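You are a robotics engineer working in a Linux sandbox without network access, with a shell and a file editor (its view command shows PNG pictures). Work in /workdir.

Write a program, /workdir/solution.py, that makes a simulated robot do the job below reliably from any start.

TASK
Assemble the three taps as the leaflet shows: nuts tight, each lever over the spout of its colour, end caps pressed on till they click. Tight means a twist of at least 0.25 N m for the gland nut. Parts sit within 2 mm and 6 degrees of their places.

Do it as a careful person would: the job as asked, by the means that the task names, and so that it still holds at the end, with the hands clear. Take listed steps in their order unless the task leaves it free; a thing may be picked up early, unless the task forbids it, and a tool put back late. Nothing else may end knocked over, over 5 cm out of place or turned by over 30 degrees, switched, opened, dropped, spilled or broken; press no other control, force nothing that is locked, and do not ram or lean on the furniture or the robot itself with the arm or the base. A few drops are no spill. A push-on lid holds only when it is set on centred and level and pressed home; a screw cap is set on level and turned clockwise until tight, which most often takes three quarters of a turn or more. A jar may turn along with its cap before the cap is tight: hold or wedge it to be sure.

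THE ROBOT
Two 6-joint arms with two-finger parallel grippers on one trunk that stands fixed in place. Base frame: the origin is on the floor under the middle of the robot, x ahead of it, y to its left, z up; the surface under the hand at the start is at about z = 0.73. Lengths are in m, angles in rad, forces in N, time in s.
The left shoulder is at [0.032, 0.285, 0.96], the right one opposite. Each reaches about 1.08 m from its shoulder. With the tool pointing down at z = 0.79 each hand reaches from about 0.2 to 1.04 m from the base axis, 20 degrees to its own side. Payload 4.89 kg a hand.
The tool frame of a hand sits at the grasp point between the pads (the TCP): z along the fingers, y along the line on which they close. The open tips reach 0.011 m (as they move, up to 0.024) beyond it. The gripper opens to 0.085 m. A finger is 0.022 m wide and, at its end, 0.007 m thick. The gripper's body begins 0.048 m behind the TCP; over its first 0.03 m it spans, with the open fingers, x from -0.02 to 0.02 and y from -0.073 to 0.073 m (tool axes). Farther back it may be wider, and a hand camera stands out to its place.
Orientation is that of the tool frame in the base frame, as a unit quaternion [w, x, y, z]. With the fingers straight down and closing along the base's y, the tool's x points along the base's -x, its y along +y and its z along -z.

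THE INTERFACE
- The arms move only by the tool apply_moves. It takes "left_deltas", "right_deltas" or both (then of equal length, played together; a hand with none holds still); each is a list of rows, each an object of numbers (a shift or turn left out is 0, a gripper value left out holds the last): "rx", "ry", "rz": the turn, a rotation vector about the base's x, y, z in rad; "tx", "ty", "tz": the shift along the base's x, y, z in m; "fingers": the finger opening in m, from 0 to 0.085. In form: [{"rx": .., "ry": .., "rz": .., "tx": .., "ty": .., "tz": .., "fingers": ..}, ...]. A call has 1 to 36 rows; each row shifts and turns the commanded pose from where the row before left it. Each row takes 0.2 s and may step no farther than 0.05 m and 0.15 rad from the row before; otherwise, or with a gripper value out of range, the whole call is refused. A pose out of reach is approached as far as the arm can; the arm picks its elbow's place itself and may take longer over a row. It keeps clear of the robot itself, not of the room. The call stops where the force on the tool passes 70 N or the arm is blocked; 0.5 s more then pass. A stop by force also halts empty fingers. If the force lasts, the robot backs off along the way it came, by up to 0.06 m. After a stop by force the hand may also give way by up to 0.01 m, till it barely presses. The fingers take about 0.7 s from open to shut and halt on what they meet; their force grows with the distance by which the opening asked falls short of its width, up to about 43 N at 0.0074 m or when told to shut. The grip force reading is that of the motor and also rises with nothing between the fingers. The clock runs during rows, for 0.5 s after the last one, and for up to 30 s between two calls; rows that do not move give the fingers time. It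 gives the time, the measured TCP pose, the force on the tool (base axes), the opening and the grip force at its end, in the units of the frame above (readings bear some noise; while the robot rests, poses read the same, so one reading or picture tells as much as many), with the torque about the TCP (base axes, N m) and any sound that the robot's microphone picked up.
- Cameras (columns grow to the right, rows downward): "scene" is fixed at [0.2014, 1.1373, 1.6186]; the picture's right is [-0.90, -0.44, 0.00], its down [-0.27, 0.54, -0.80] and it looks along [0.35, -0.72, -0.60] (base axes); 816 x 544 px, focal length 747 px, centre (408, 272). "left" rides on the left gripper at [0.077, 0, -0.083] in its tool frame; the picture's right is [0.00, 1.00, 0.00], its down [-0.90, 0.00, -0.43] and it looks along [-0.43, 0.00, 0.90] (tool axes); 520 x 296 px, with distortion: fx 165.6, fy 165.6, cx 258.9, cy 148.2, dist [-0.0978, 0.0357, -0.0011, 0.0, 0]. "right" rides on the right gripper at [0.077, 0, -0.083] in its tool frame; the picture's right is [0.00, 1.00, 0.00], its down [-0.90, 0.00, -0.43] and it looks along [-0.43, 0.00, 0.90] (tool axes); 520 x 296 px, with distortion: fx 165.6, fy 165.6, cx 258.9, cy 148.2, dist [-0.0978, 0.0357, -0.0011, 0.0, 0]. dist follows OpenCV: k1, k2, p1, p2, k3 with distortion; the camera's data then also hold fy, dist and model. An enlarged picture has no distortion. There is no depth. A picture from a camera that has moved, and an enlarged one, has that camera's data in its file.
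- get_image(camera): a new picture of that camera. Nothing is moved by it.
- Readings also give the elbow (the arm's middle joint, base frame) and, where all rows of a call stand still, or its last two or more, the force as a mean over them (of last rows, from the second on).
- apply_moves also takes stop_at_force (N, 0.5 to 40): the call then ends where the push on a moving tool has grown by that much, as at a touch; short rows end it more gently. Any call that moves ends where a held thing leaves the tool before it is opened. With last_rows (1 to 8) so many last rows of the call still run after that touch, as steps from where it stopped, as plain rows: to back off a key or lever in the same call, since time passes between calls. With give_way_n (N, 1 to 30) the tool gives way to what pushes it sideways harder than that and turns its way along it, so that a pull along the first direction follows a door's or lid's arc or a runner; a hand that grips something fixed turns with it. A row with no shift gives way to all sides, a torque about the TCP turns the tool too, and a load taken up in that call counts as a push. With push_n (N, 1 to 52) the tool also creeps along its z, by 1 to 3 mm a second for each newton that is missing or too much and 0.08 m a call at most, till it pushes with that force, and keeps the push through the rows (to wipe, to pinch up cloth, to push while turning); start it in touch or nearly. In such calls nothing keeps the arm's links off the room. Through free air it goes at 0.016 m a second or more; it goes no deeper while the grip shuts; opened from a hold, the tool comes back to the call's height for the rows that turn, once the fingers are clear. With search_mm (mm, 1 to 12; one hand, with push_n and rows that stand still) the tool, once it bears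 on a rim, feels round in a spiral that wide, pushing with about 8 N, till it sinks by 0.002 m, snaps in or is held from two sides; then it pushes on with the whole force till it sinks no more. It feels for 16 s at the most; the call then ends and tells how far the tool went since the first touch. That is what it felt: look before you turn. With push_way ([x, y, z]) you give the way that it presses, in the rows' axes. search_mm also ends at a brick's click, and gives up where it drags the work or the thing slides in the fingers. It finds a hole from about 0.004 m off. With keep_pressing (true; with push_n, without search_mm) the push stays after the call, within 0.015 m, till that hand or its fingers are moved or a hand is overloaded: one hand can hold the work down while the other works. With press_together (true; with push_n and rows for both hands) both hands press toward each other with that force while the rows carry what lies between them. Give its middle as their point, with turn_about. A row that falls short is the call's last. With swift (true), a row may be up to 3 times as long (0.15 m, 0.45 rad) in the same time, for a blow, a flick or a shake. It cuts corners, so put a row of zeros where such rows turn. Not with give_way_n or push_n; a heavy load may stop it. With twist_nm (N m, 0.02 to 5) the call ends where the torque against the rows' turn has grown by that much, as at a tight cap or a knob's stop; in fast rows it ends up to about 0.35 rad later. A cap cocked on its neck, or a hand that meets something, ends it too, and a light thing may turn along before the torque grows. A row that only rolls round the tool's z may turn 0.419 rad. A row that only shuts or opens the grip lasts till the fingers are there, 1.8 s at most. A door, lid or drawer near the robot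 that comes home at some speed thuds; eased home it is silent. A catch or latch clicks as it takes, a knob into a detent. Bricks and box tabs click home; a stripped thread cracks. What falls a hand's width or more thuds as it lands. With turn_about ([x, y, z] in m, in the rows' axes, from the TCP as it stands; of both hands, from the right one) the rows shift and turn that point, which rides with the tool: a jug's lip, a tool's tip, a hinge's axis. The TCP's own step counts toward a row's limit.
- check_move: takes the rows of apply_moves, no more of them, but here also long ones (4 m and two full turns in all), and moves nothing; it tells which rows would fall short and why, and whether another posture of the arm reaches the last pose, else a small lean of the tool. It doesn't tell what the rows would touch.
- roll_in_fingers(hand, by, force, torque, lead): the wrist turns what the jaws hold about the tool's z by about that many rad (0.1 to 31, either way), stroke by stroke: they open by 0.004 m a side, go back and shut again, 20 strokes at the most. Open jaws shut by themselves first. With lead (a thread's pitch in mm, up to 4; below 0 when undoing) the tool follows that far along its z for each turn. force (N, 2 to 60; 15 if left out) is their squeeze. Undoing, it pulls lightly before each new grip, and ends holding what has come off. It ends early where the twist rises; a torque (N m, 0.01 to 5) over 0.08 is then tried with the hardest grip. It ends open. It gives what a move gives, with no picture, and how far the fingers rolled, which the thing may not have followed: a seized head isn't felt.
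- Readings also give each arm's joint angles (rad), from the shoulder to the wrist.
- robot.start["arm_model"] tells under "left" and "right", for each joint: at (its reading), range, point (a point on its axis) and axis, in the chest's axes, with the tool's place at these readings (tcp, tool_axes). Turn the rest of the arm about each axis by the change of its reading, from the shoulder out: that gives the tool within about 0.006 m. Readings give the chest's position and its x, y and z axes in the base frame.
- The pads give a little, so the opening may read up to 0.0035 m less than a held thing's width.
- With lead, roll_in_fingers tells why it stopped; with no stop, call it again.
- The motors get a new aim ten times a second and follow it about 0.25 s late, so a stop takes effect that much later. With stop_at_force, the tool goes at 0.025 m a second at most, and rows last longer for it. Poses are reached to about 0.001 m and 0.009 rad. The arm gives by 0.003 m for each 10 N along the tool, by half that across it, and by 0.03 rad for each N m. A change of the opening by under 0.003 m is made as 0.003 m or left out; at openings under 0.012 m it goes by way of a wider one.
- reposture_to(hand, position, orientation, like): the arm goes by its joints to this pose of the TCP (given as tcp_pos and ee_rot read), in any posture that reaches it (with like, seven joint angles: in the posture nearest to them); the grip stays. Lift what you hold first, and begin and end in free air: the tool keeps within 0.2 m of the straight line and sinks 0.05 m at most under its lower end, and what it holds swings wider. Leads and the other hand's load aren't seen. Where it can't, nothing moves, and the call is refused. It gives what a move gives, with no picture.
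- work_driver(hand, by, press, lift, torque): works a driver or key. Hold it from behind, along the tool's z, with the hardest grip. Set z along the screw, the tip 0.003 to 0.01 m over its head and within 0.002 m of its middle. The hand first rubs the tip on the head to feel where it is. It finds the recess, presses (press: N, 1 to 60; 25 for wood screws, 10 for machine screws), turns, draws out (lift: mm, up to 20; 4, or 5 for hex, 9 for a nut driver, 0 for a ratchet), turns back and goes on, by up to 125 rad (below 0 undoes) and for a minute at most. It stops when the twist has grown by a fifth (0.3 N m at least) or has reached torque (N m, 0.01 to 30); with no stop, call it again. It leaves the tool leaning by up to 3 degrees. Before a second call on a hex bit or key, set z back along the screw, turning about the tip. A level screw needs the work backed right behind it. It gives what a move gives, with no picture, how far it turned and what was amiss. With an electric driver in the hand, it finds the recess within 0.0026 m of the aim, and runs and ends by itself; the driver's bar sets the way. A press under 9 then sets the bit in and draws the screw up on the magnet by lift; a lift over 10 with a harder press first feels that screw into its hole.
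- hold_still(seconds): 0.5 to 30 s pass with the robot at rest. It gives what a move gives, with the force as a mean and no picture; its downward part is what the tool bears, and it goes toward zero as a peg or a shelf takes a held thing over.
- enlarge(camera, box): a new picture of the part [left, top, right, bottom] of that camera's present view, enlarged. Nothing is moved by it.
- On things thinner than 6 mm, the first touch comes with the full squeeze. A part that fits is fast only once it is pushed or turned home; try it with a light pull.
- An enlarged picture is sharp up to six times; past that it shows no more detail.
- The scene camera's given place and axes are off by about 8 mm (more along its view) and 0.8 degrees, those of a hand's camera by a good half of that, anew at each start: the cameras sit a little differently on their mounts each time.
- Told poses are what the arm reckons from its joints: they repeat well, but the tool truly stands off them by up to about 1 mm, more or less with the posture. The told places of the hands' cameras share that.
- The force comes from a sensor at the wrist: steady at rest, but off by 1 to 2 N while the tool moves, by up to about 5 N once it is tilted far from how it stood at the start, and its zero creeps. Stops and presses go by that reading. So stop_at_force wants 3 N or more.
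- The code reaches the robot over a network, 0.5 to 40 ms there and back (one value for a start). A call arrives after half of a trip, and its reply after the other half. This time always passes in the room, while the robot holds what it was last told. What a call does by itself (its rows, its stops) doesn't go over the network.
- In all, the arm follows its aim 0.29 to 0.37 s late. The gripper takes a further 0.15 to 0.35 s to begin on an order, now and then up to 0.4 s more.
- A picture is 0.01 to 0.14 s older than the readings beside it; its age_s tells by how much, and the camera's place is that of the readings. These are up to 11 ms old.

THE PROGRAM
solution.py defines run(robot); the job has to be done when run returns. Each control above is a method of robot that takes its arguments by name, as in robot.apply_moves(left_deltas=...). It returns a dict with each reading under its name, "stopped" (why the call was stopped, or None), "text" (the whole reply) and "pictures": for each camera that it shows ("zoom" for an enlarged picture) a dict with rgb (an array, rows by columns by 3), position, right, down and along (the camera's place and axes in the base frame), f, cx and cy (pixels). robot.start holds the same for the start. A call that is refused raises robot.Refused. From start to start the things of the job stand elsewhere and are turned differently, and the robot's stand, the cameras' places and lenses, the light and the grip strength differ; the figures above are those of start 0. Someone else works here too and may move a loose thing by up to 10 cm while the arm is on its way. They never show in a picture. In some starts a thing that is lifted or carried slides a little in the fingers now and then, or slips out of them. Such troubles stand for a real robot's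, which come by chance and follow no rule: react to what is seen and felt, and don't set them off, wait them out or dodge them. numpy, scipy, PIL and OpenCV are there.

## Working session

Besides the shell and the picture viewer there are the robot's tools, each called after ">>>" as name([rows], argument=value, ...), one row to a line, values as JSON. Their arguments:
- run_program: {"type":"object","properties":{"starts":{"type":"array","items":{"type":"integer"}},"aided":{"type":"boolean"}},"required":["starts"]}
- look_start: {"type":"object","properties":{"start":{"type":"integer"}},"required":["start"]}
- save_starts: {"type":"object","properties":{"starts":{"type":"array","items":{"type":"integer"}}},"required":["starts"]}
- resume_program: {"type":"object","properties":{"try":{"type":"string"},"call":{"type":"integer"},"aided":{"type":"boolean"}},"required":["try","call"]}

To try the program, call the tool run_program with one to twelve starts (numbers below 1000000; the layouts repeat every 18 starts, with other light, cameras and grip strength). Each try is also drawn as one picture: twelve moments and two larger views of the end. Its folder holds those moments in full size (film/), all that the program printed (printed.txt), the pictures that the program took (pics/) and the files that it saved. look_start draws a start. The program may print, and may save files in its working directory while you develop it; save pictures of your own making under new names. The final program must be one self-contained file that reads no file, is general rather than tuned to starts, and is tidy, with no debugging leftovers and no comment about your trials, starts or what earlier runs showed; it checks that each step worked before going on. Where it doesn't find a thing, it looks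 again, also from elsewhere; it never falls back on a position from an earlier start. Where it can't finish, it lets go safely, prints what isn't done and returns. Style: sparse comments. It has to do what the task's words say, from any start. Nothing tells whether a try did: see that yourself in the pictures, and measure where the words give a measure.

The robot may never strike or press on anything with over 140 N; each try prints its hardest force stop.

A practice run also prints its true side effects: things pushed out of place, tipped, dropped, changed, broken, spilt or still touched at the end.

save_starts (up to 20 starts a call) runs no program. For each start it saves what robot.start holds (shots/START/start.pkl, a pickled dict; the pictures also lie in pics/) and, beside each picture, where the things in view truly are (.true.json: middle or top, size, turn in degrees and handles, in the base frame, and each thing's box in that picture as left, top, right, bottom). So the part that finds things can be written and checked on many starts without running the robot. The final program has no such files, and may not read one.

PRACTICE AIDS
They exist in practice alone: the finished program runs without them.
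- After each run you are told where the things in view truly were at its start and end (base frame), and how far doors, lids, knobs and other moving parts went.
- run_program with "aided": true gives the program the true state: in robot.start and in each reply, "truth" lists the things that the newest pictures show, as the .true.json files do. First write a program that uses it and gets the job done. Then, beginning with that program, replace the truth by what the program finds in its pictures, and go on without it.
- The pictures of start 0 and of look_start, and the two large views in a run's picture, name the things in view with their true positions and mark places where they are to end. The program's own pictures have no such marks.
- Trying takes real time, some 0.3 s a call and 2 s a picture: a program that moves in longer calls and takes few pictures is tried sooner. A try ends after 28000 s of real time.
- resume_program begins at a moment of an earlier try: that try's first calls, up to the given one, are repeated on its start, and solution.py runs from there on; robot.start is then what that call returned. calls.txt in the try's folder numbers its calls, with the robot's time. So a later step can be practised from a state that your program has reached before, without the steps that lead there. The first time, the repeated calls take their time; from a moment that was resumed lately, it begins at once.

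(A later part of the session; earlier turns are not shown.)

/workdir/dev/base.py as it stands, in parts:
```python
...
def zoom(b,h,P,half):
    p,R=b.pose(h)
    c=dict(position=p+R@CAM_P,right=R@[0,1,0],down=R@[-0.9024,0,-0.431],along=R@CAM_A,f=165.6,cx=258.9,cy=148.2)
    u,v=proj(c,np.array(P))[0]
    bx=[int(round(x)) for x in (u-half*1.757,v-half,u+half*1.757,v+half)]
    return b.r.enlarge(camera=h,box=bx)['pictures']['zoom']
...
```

View /tmp/m.png

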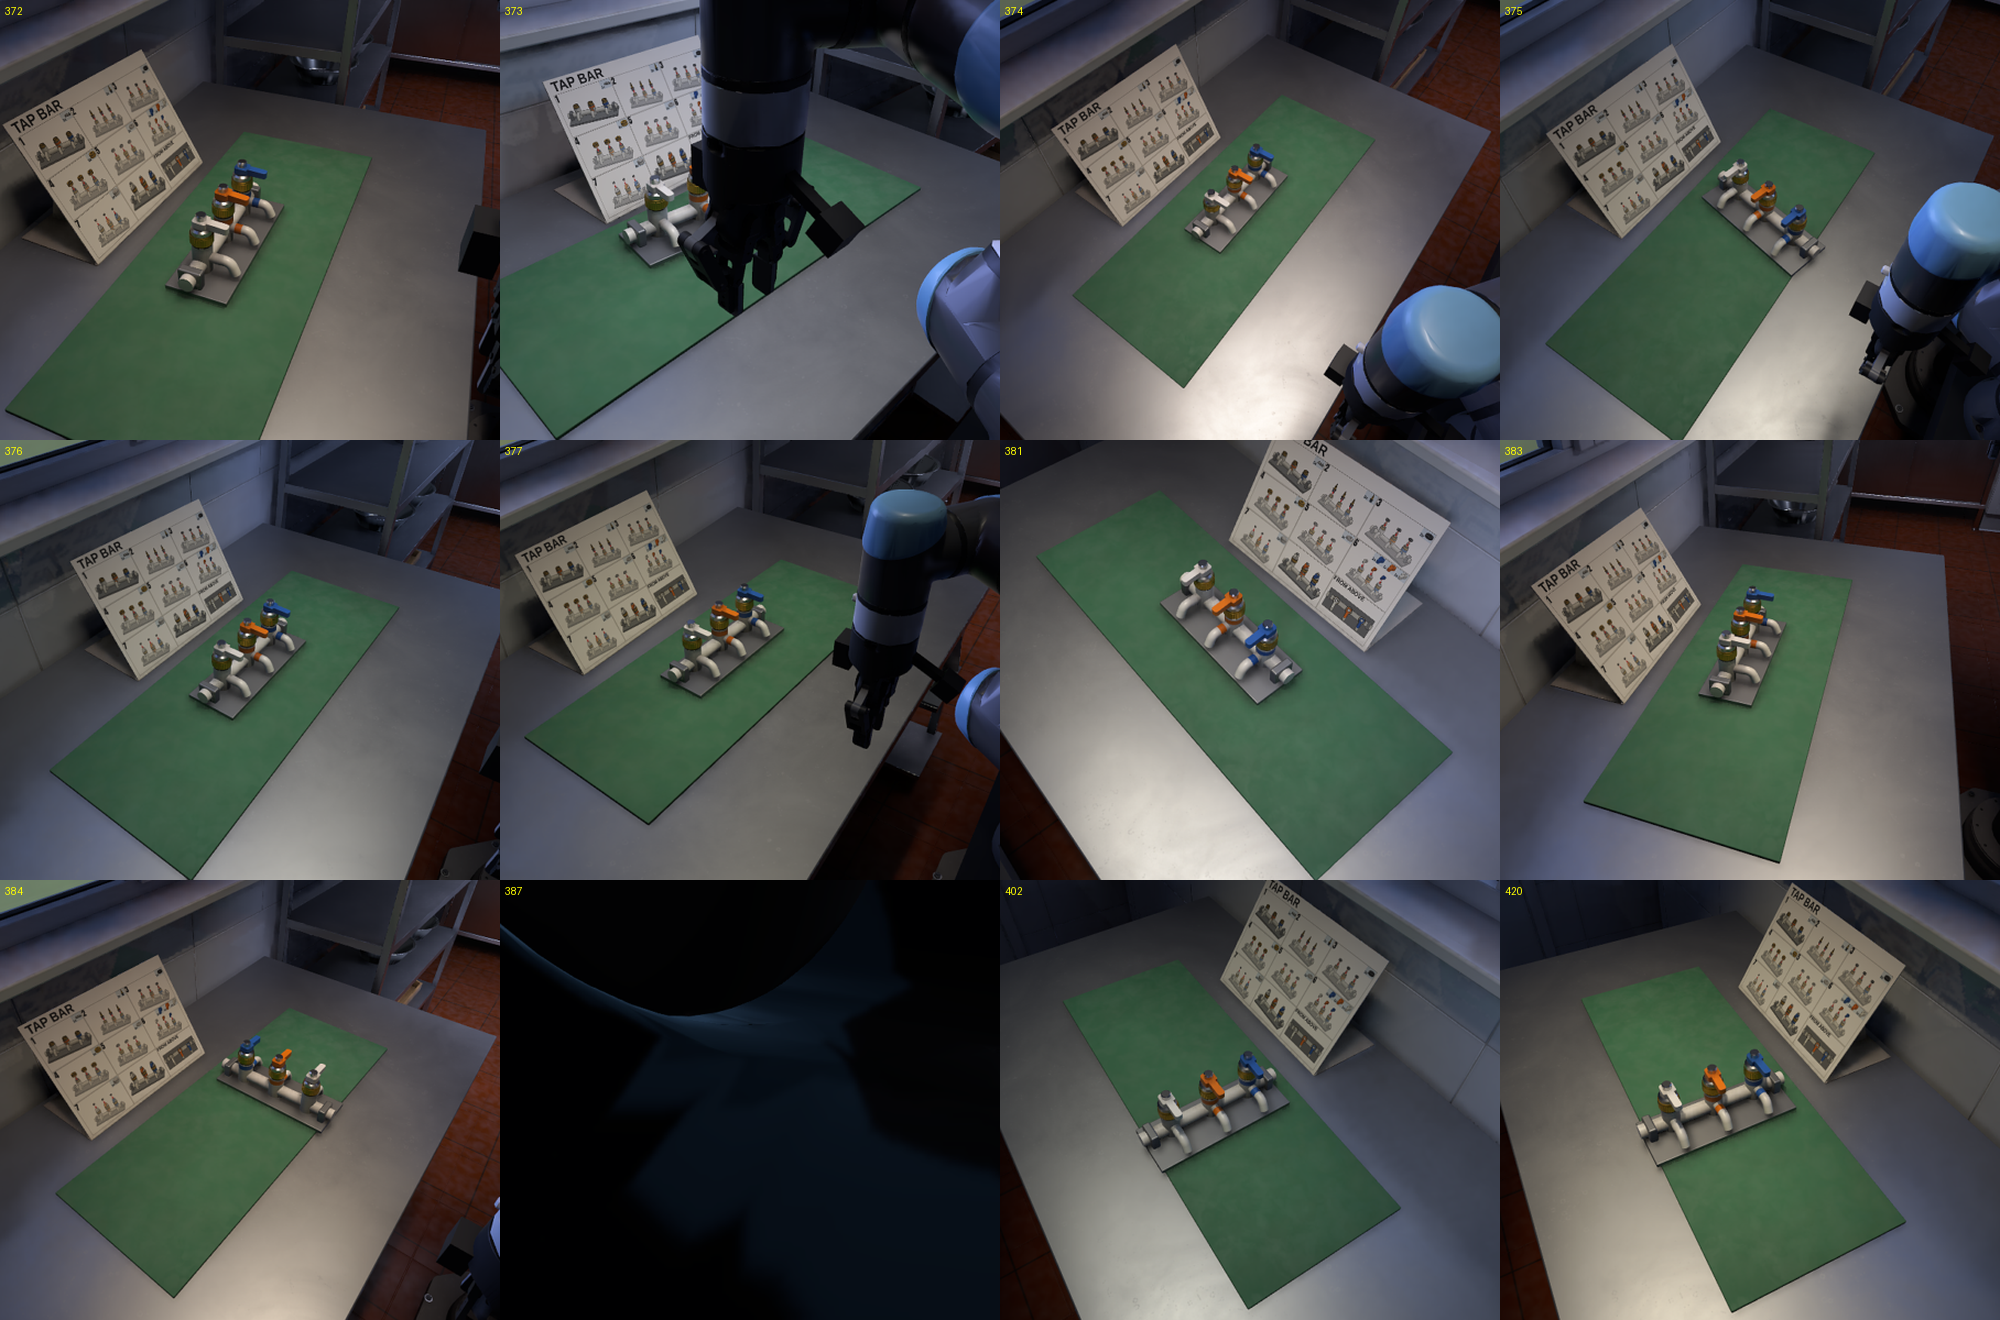

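```bash
cd /workdir && for s in 372 420; do echo "== $s"; grep -B1 hold_still runs/052_start$s/calls.txt | paste -sd' ' | fold -w 200; done; grep -c . runs/052_start372/calls.txt; grep roll_in runs/052_start372/calls.txt | paste -sd' '; head -c 700 $(ls runs/052_start372/pics/*.json | head -1); echo
python - <<'E'
from PIL import Image, ImageDraw
import glob,re
W=Image.new('RGB',(4*480,4*273))
for r,s in enumerate((373,387)):
    fs=sorted(glob.glob(f'/workdir/runs/052_start{s}/pics/*zoom.png'),key=lambda f:int(re.findall(r'(\d+)_zoom',f)[0]))
    for i,f in enumerate(fs[-8:]):
        im=Image.open(f).convert('RGB').resize((480,273)); ImageDraw.Draw(im).text((5,5),f'{s} '+f.split('/')[-1],fill='yellow'); W.paste(im,(i%4*480,(2*r+i//4)*273))
W.save('/tmp/m.png')
E
```

```text
== 372
136 248.0 s apply_moves 137 249.5 s hold_still -- 198 381.8 s apply_moves 199 383.3 s hold_still -- 220 440.5 s apply_moves 221 442.0 s hold_still -- 259 535.9 s apply_moves 260 537.4 s hold_still -- 
445 1134.2 s apply_moves 446 1135.8 s hold_still -- 494 1337.0 s apply_moves 495 1338.5 s hold_still
== 420
799 1764.3 s apply_moves 800 1768.8 s hold_still 801 1771.5 s apply_moves 802 1776.0 s hold_still
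926
401 851.9 s roll_in_fingers 402 889.9 s roll_in_fingers 403 913.8 s roll_in_fingers 429 1020.3 s roll_in_fingers 430 1087.1 s roll_in_fingers 431 1113.6 s roll_in_fingers 478 1266.5 s roll_in_fingers 479 1303.4 s roll_in_fingers 480 1316.8 s roll_in_fingers
{"position": [0.4472, 0.1961, 1.1116], "right": [0.0057, 1.0, 0.0039], "down": [0.9029, -0.0068, 0.4298], "along": [0.4298, 0.0011, -0.9029], "f": 165.6, "cx": 258.9, "cy": 148.2, "fy": 165.6, "dist": [-0.0978, 0.0357, -0.0011, 0.0, 0], "model": "radial", "age_s": 0.023}
```

View /tmp/m.png

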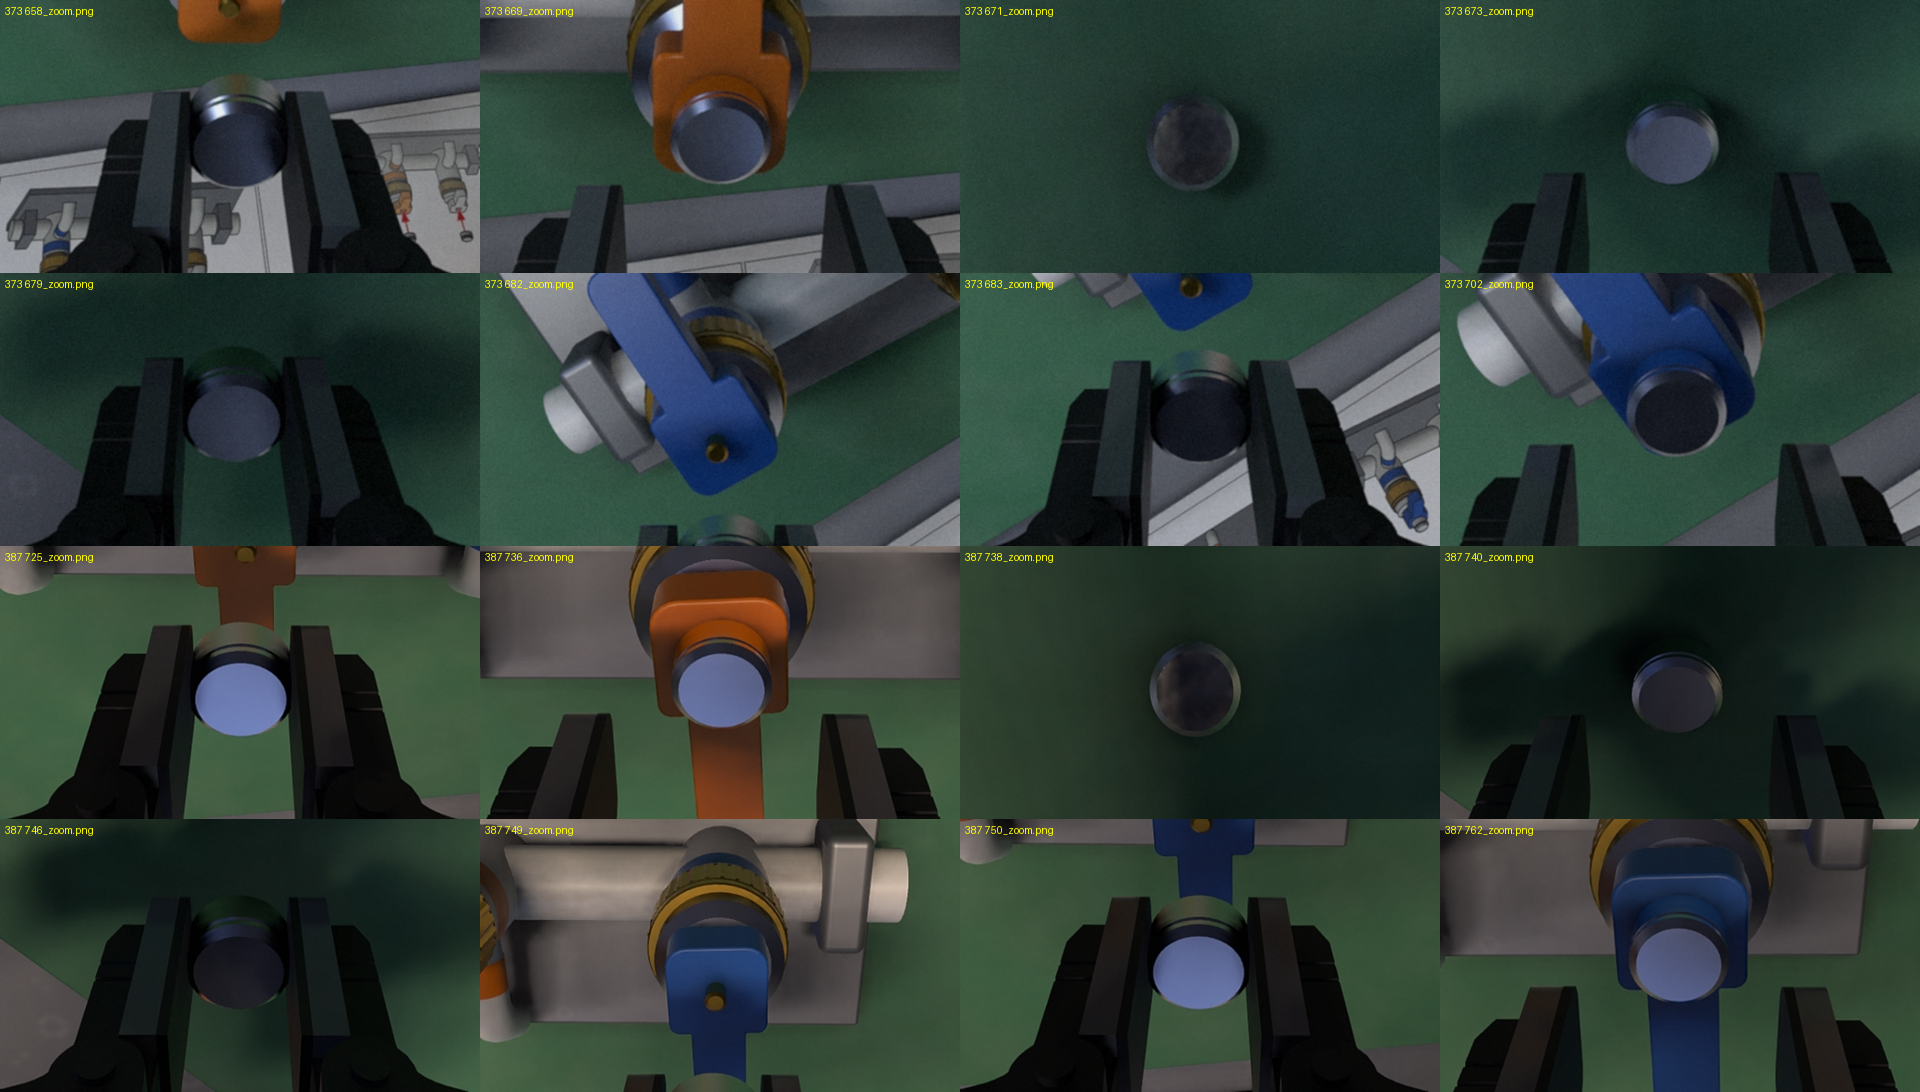

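View /workdir/runs/052_start372/film.png

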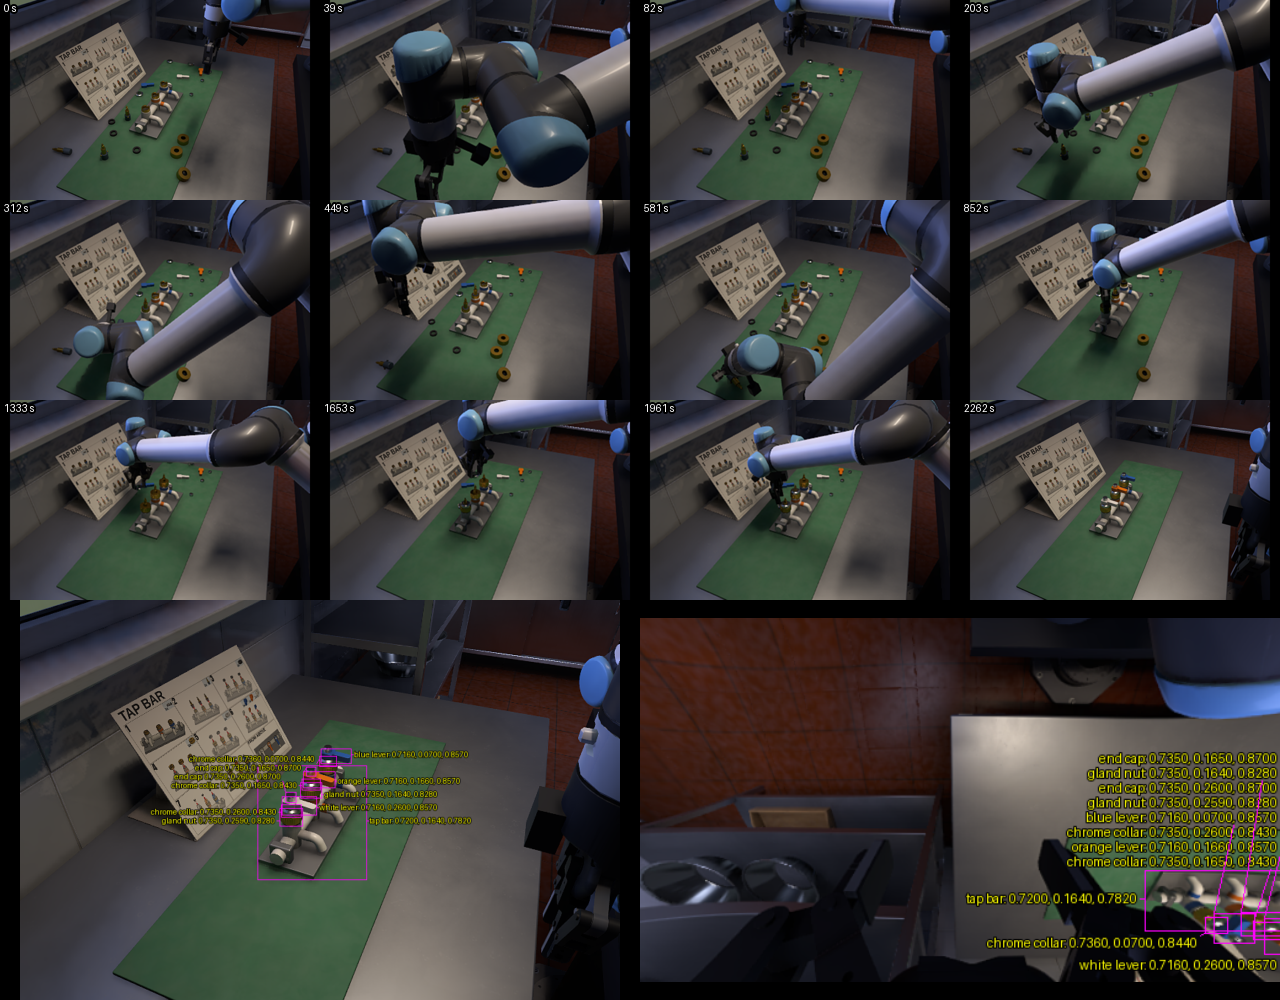

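```bash
cd /workdir && python - <<'E'
from PIL import Image, ImageDraw
import glob,re
d='/workdir/runs/052_start372'
calls=[l.split() for l in open(d+'/calls.txt')]
fs=sorted(glob.glob(d+'/pics/*zoom.png'),key=lambda f:int(re.findall(r'(\d+)_zoom',f)[0]))
zs=[c for c in calls if c[3]=='enlarge']; print(len(fs),len(zs))
W=Image.new('RGB',(6*320,6*182))
for r,h in enumerate((137,199,221,260,446,495)):
    k=sum(int(c[0])<h for c in zs)
    for i,n in enumerate(range(k-3,k+3)):
        im=Image.open(fs[n]).convert('RGB').resize((320,182)); ImageDraw.Draw(im).text((5,5),f'call {zs[n][0]} {zs[n][1]}s'+(' after' if n>=k else ''),fill='yellow'); W.paste(im,(i*320,r*182))
W.save('/tmp/m.png')
E
```

```text
294 294
```

View /tmp/m.png

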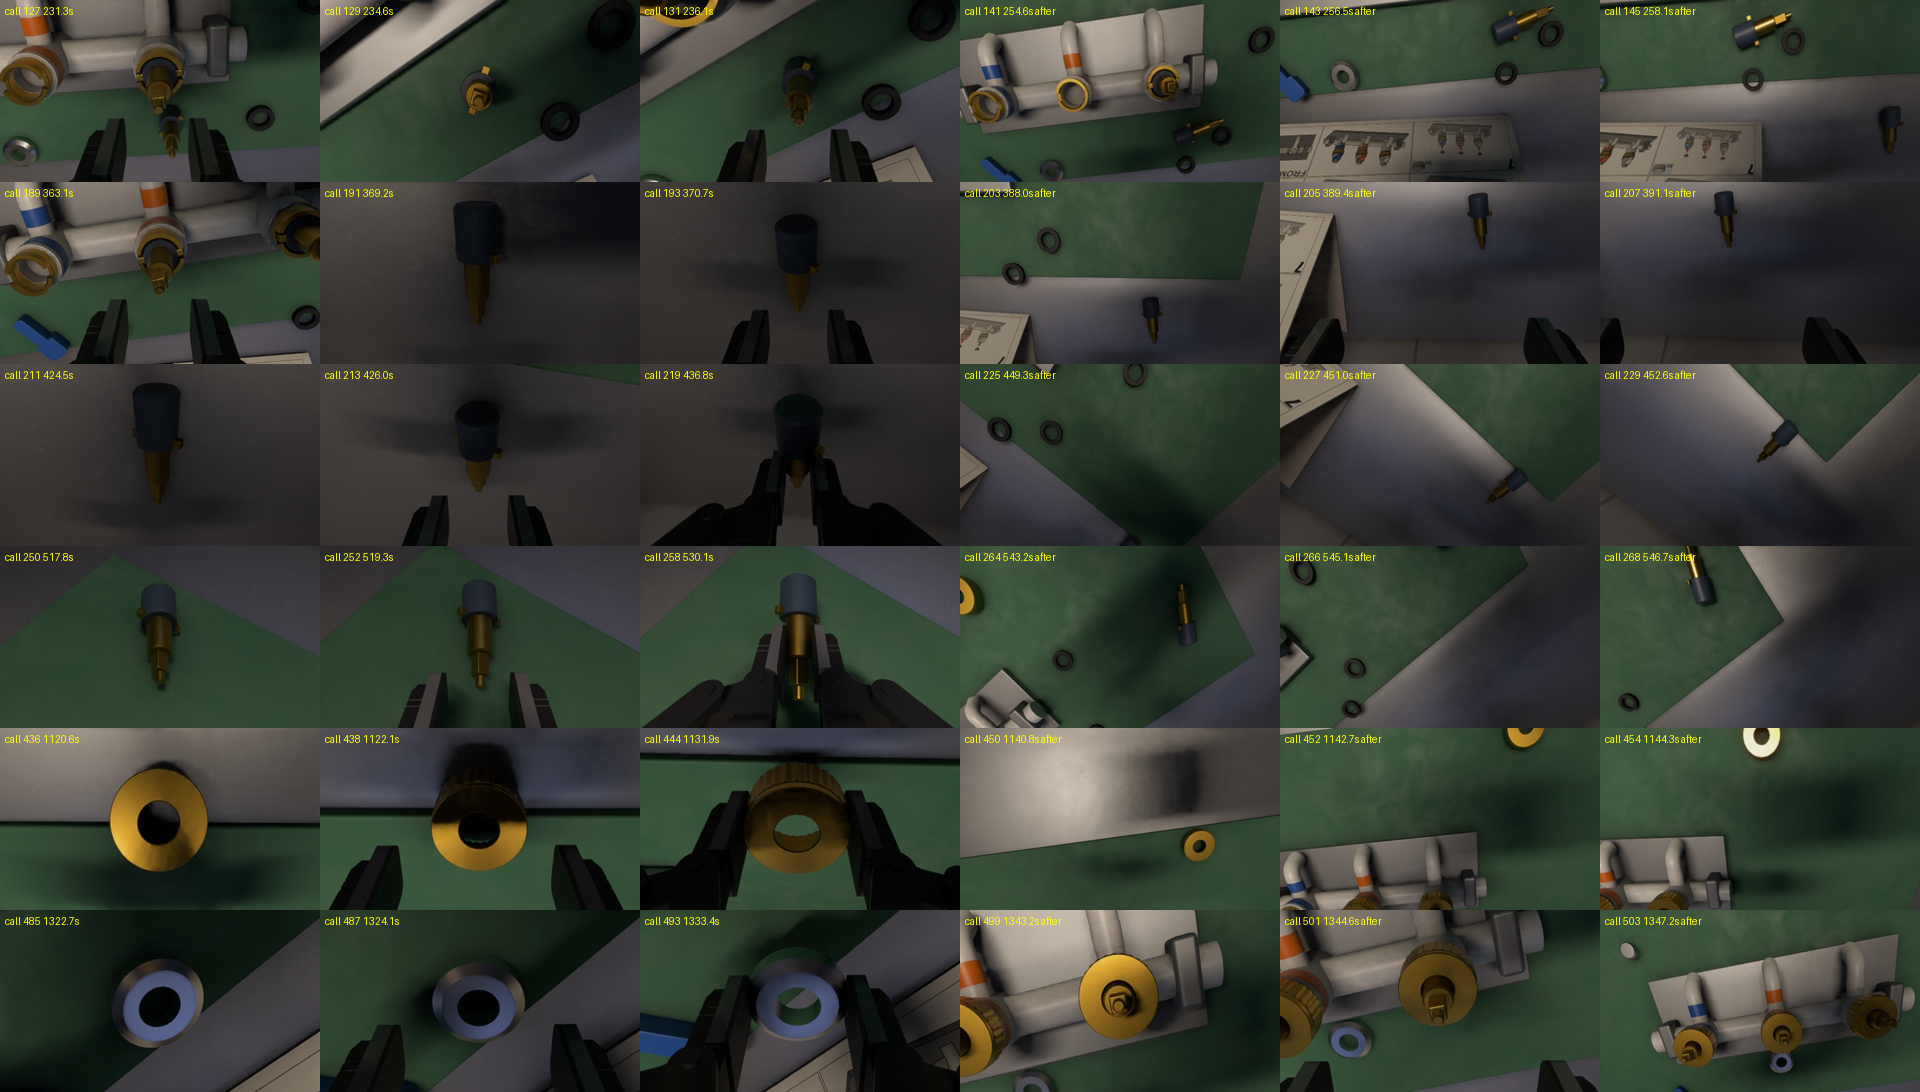

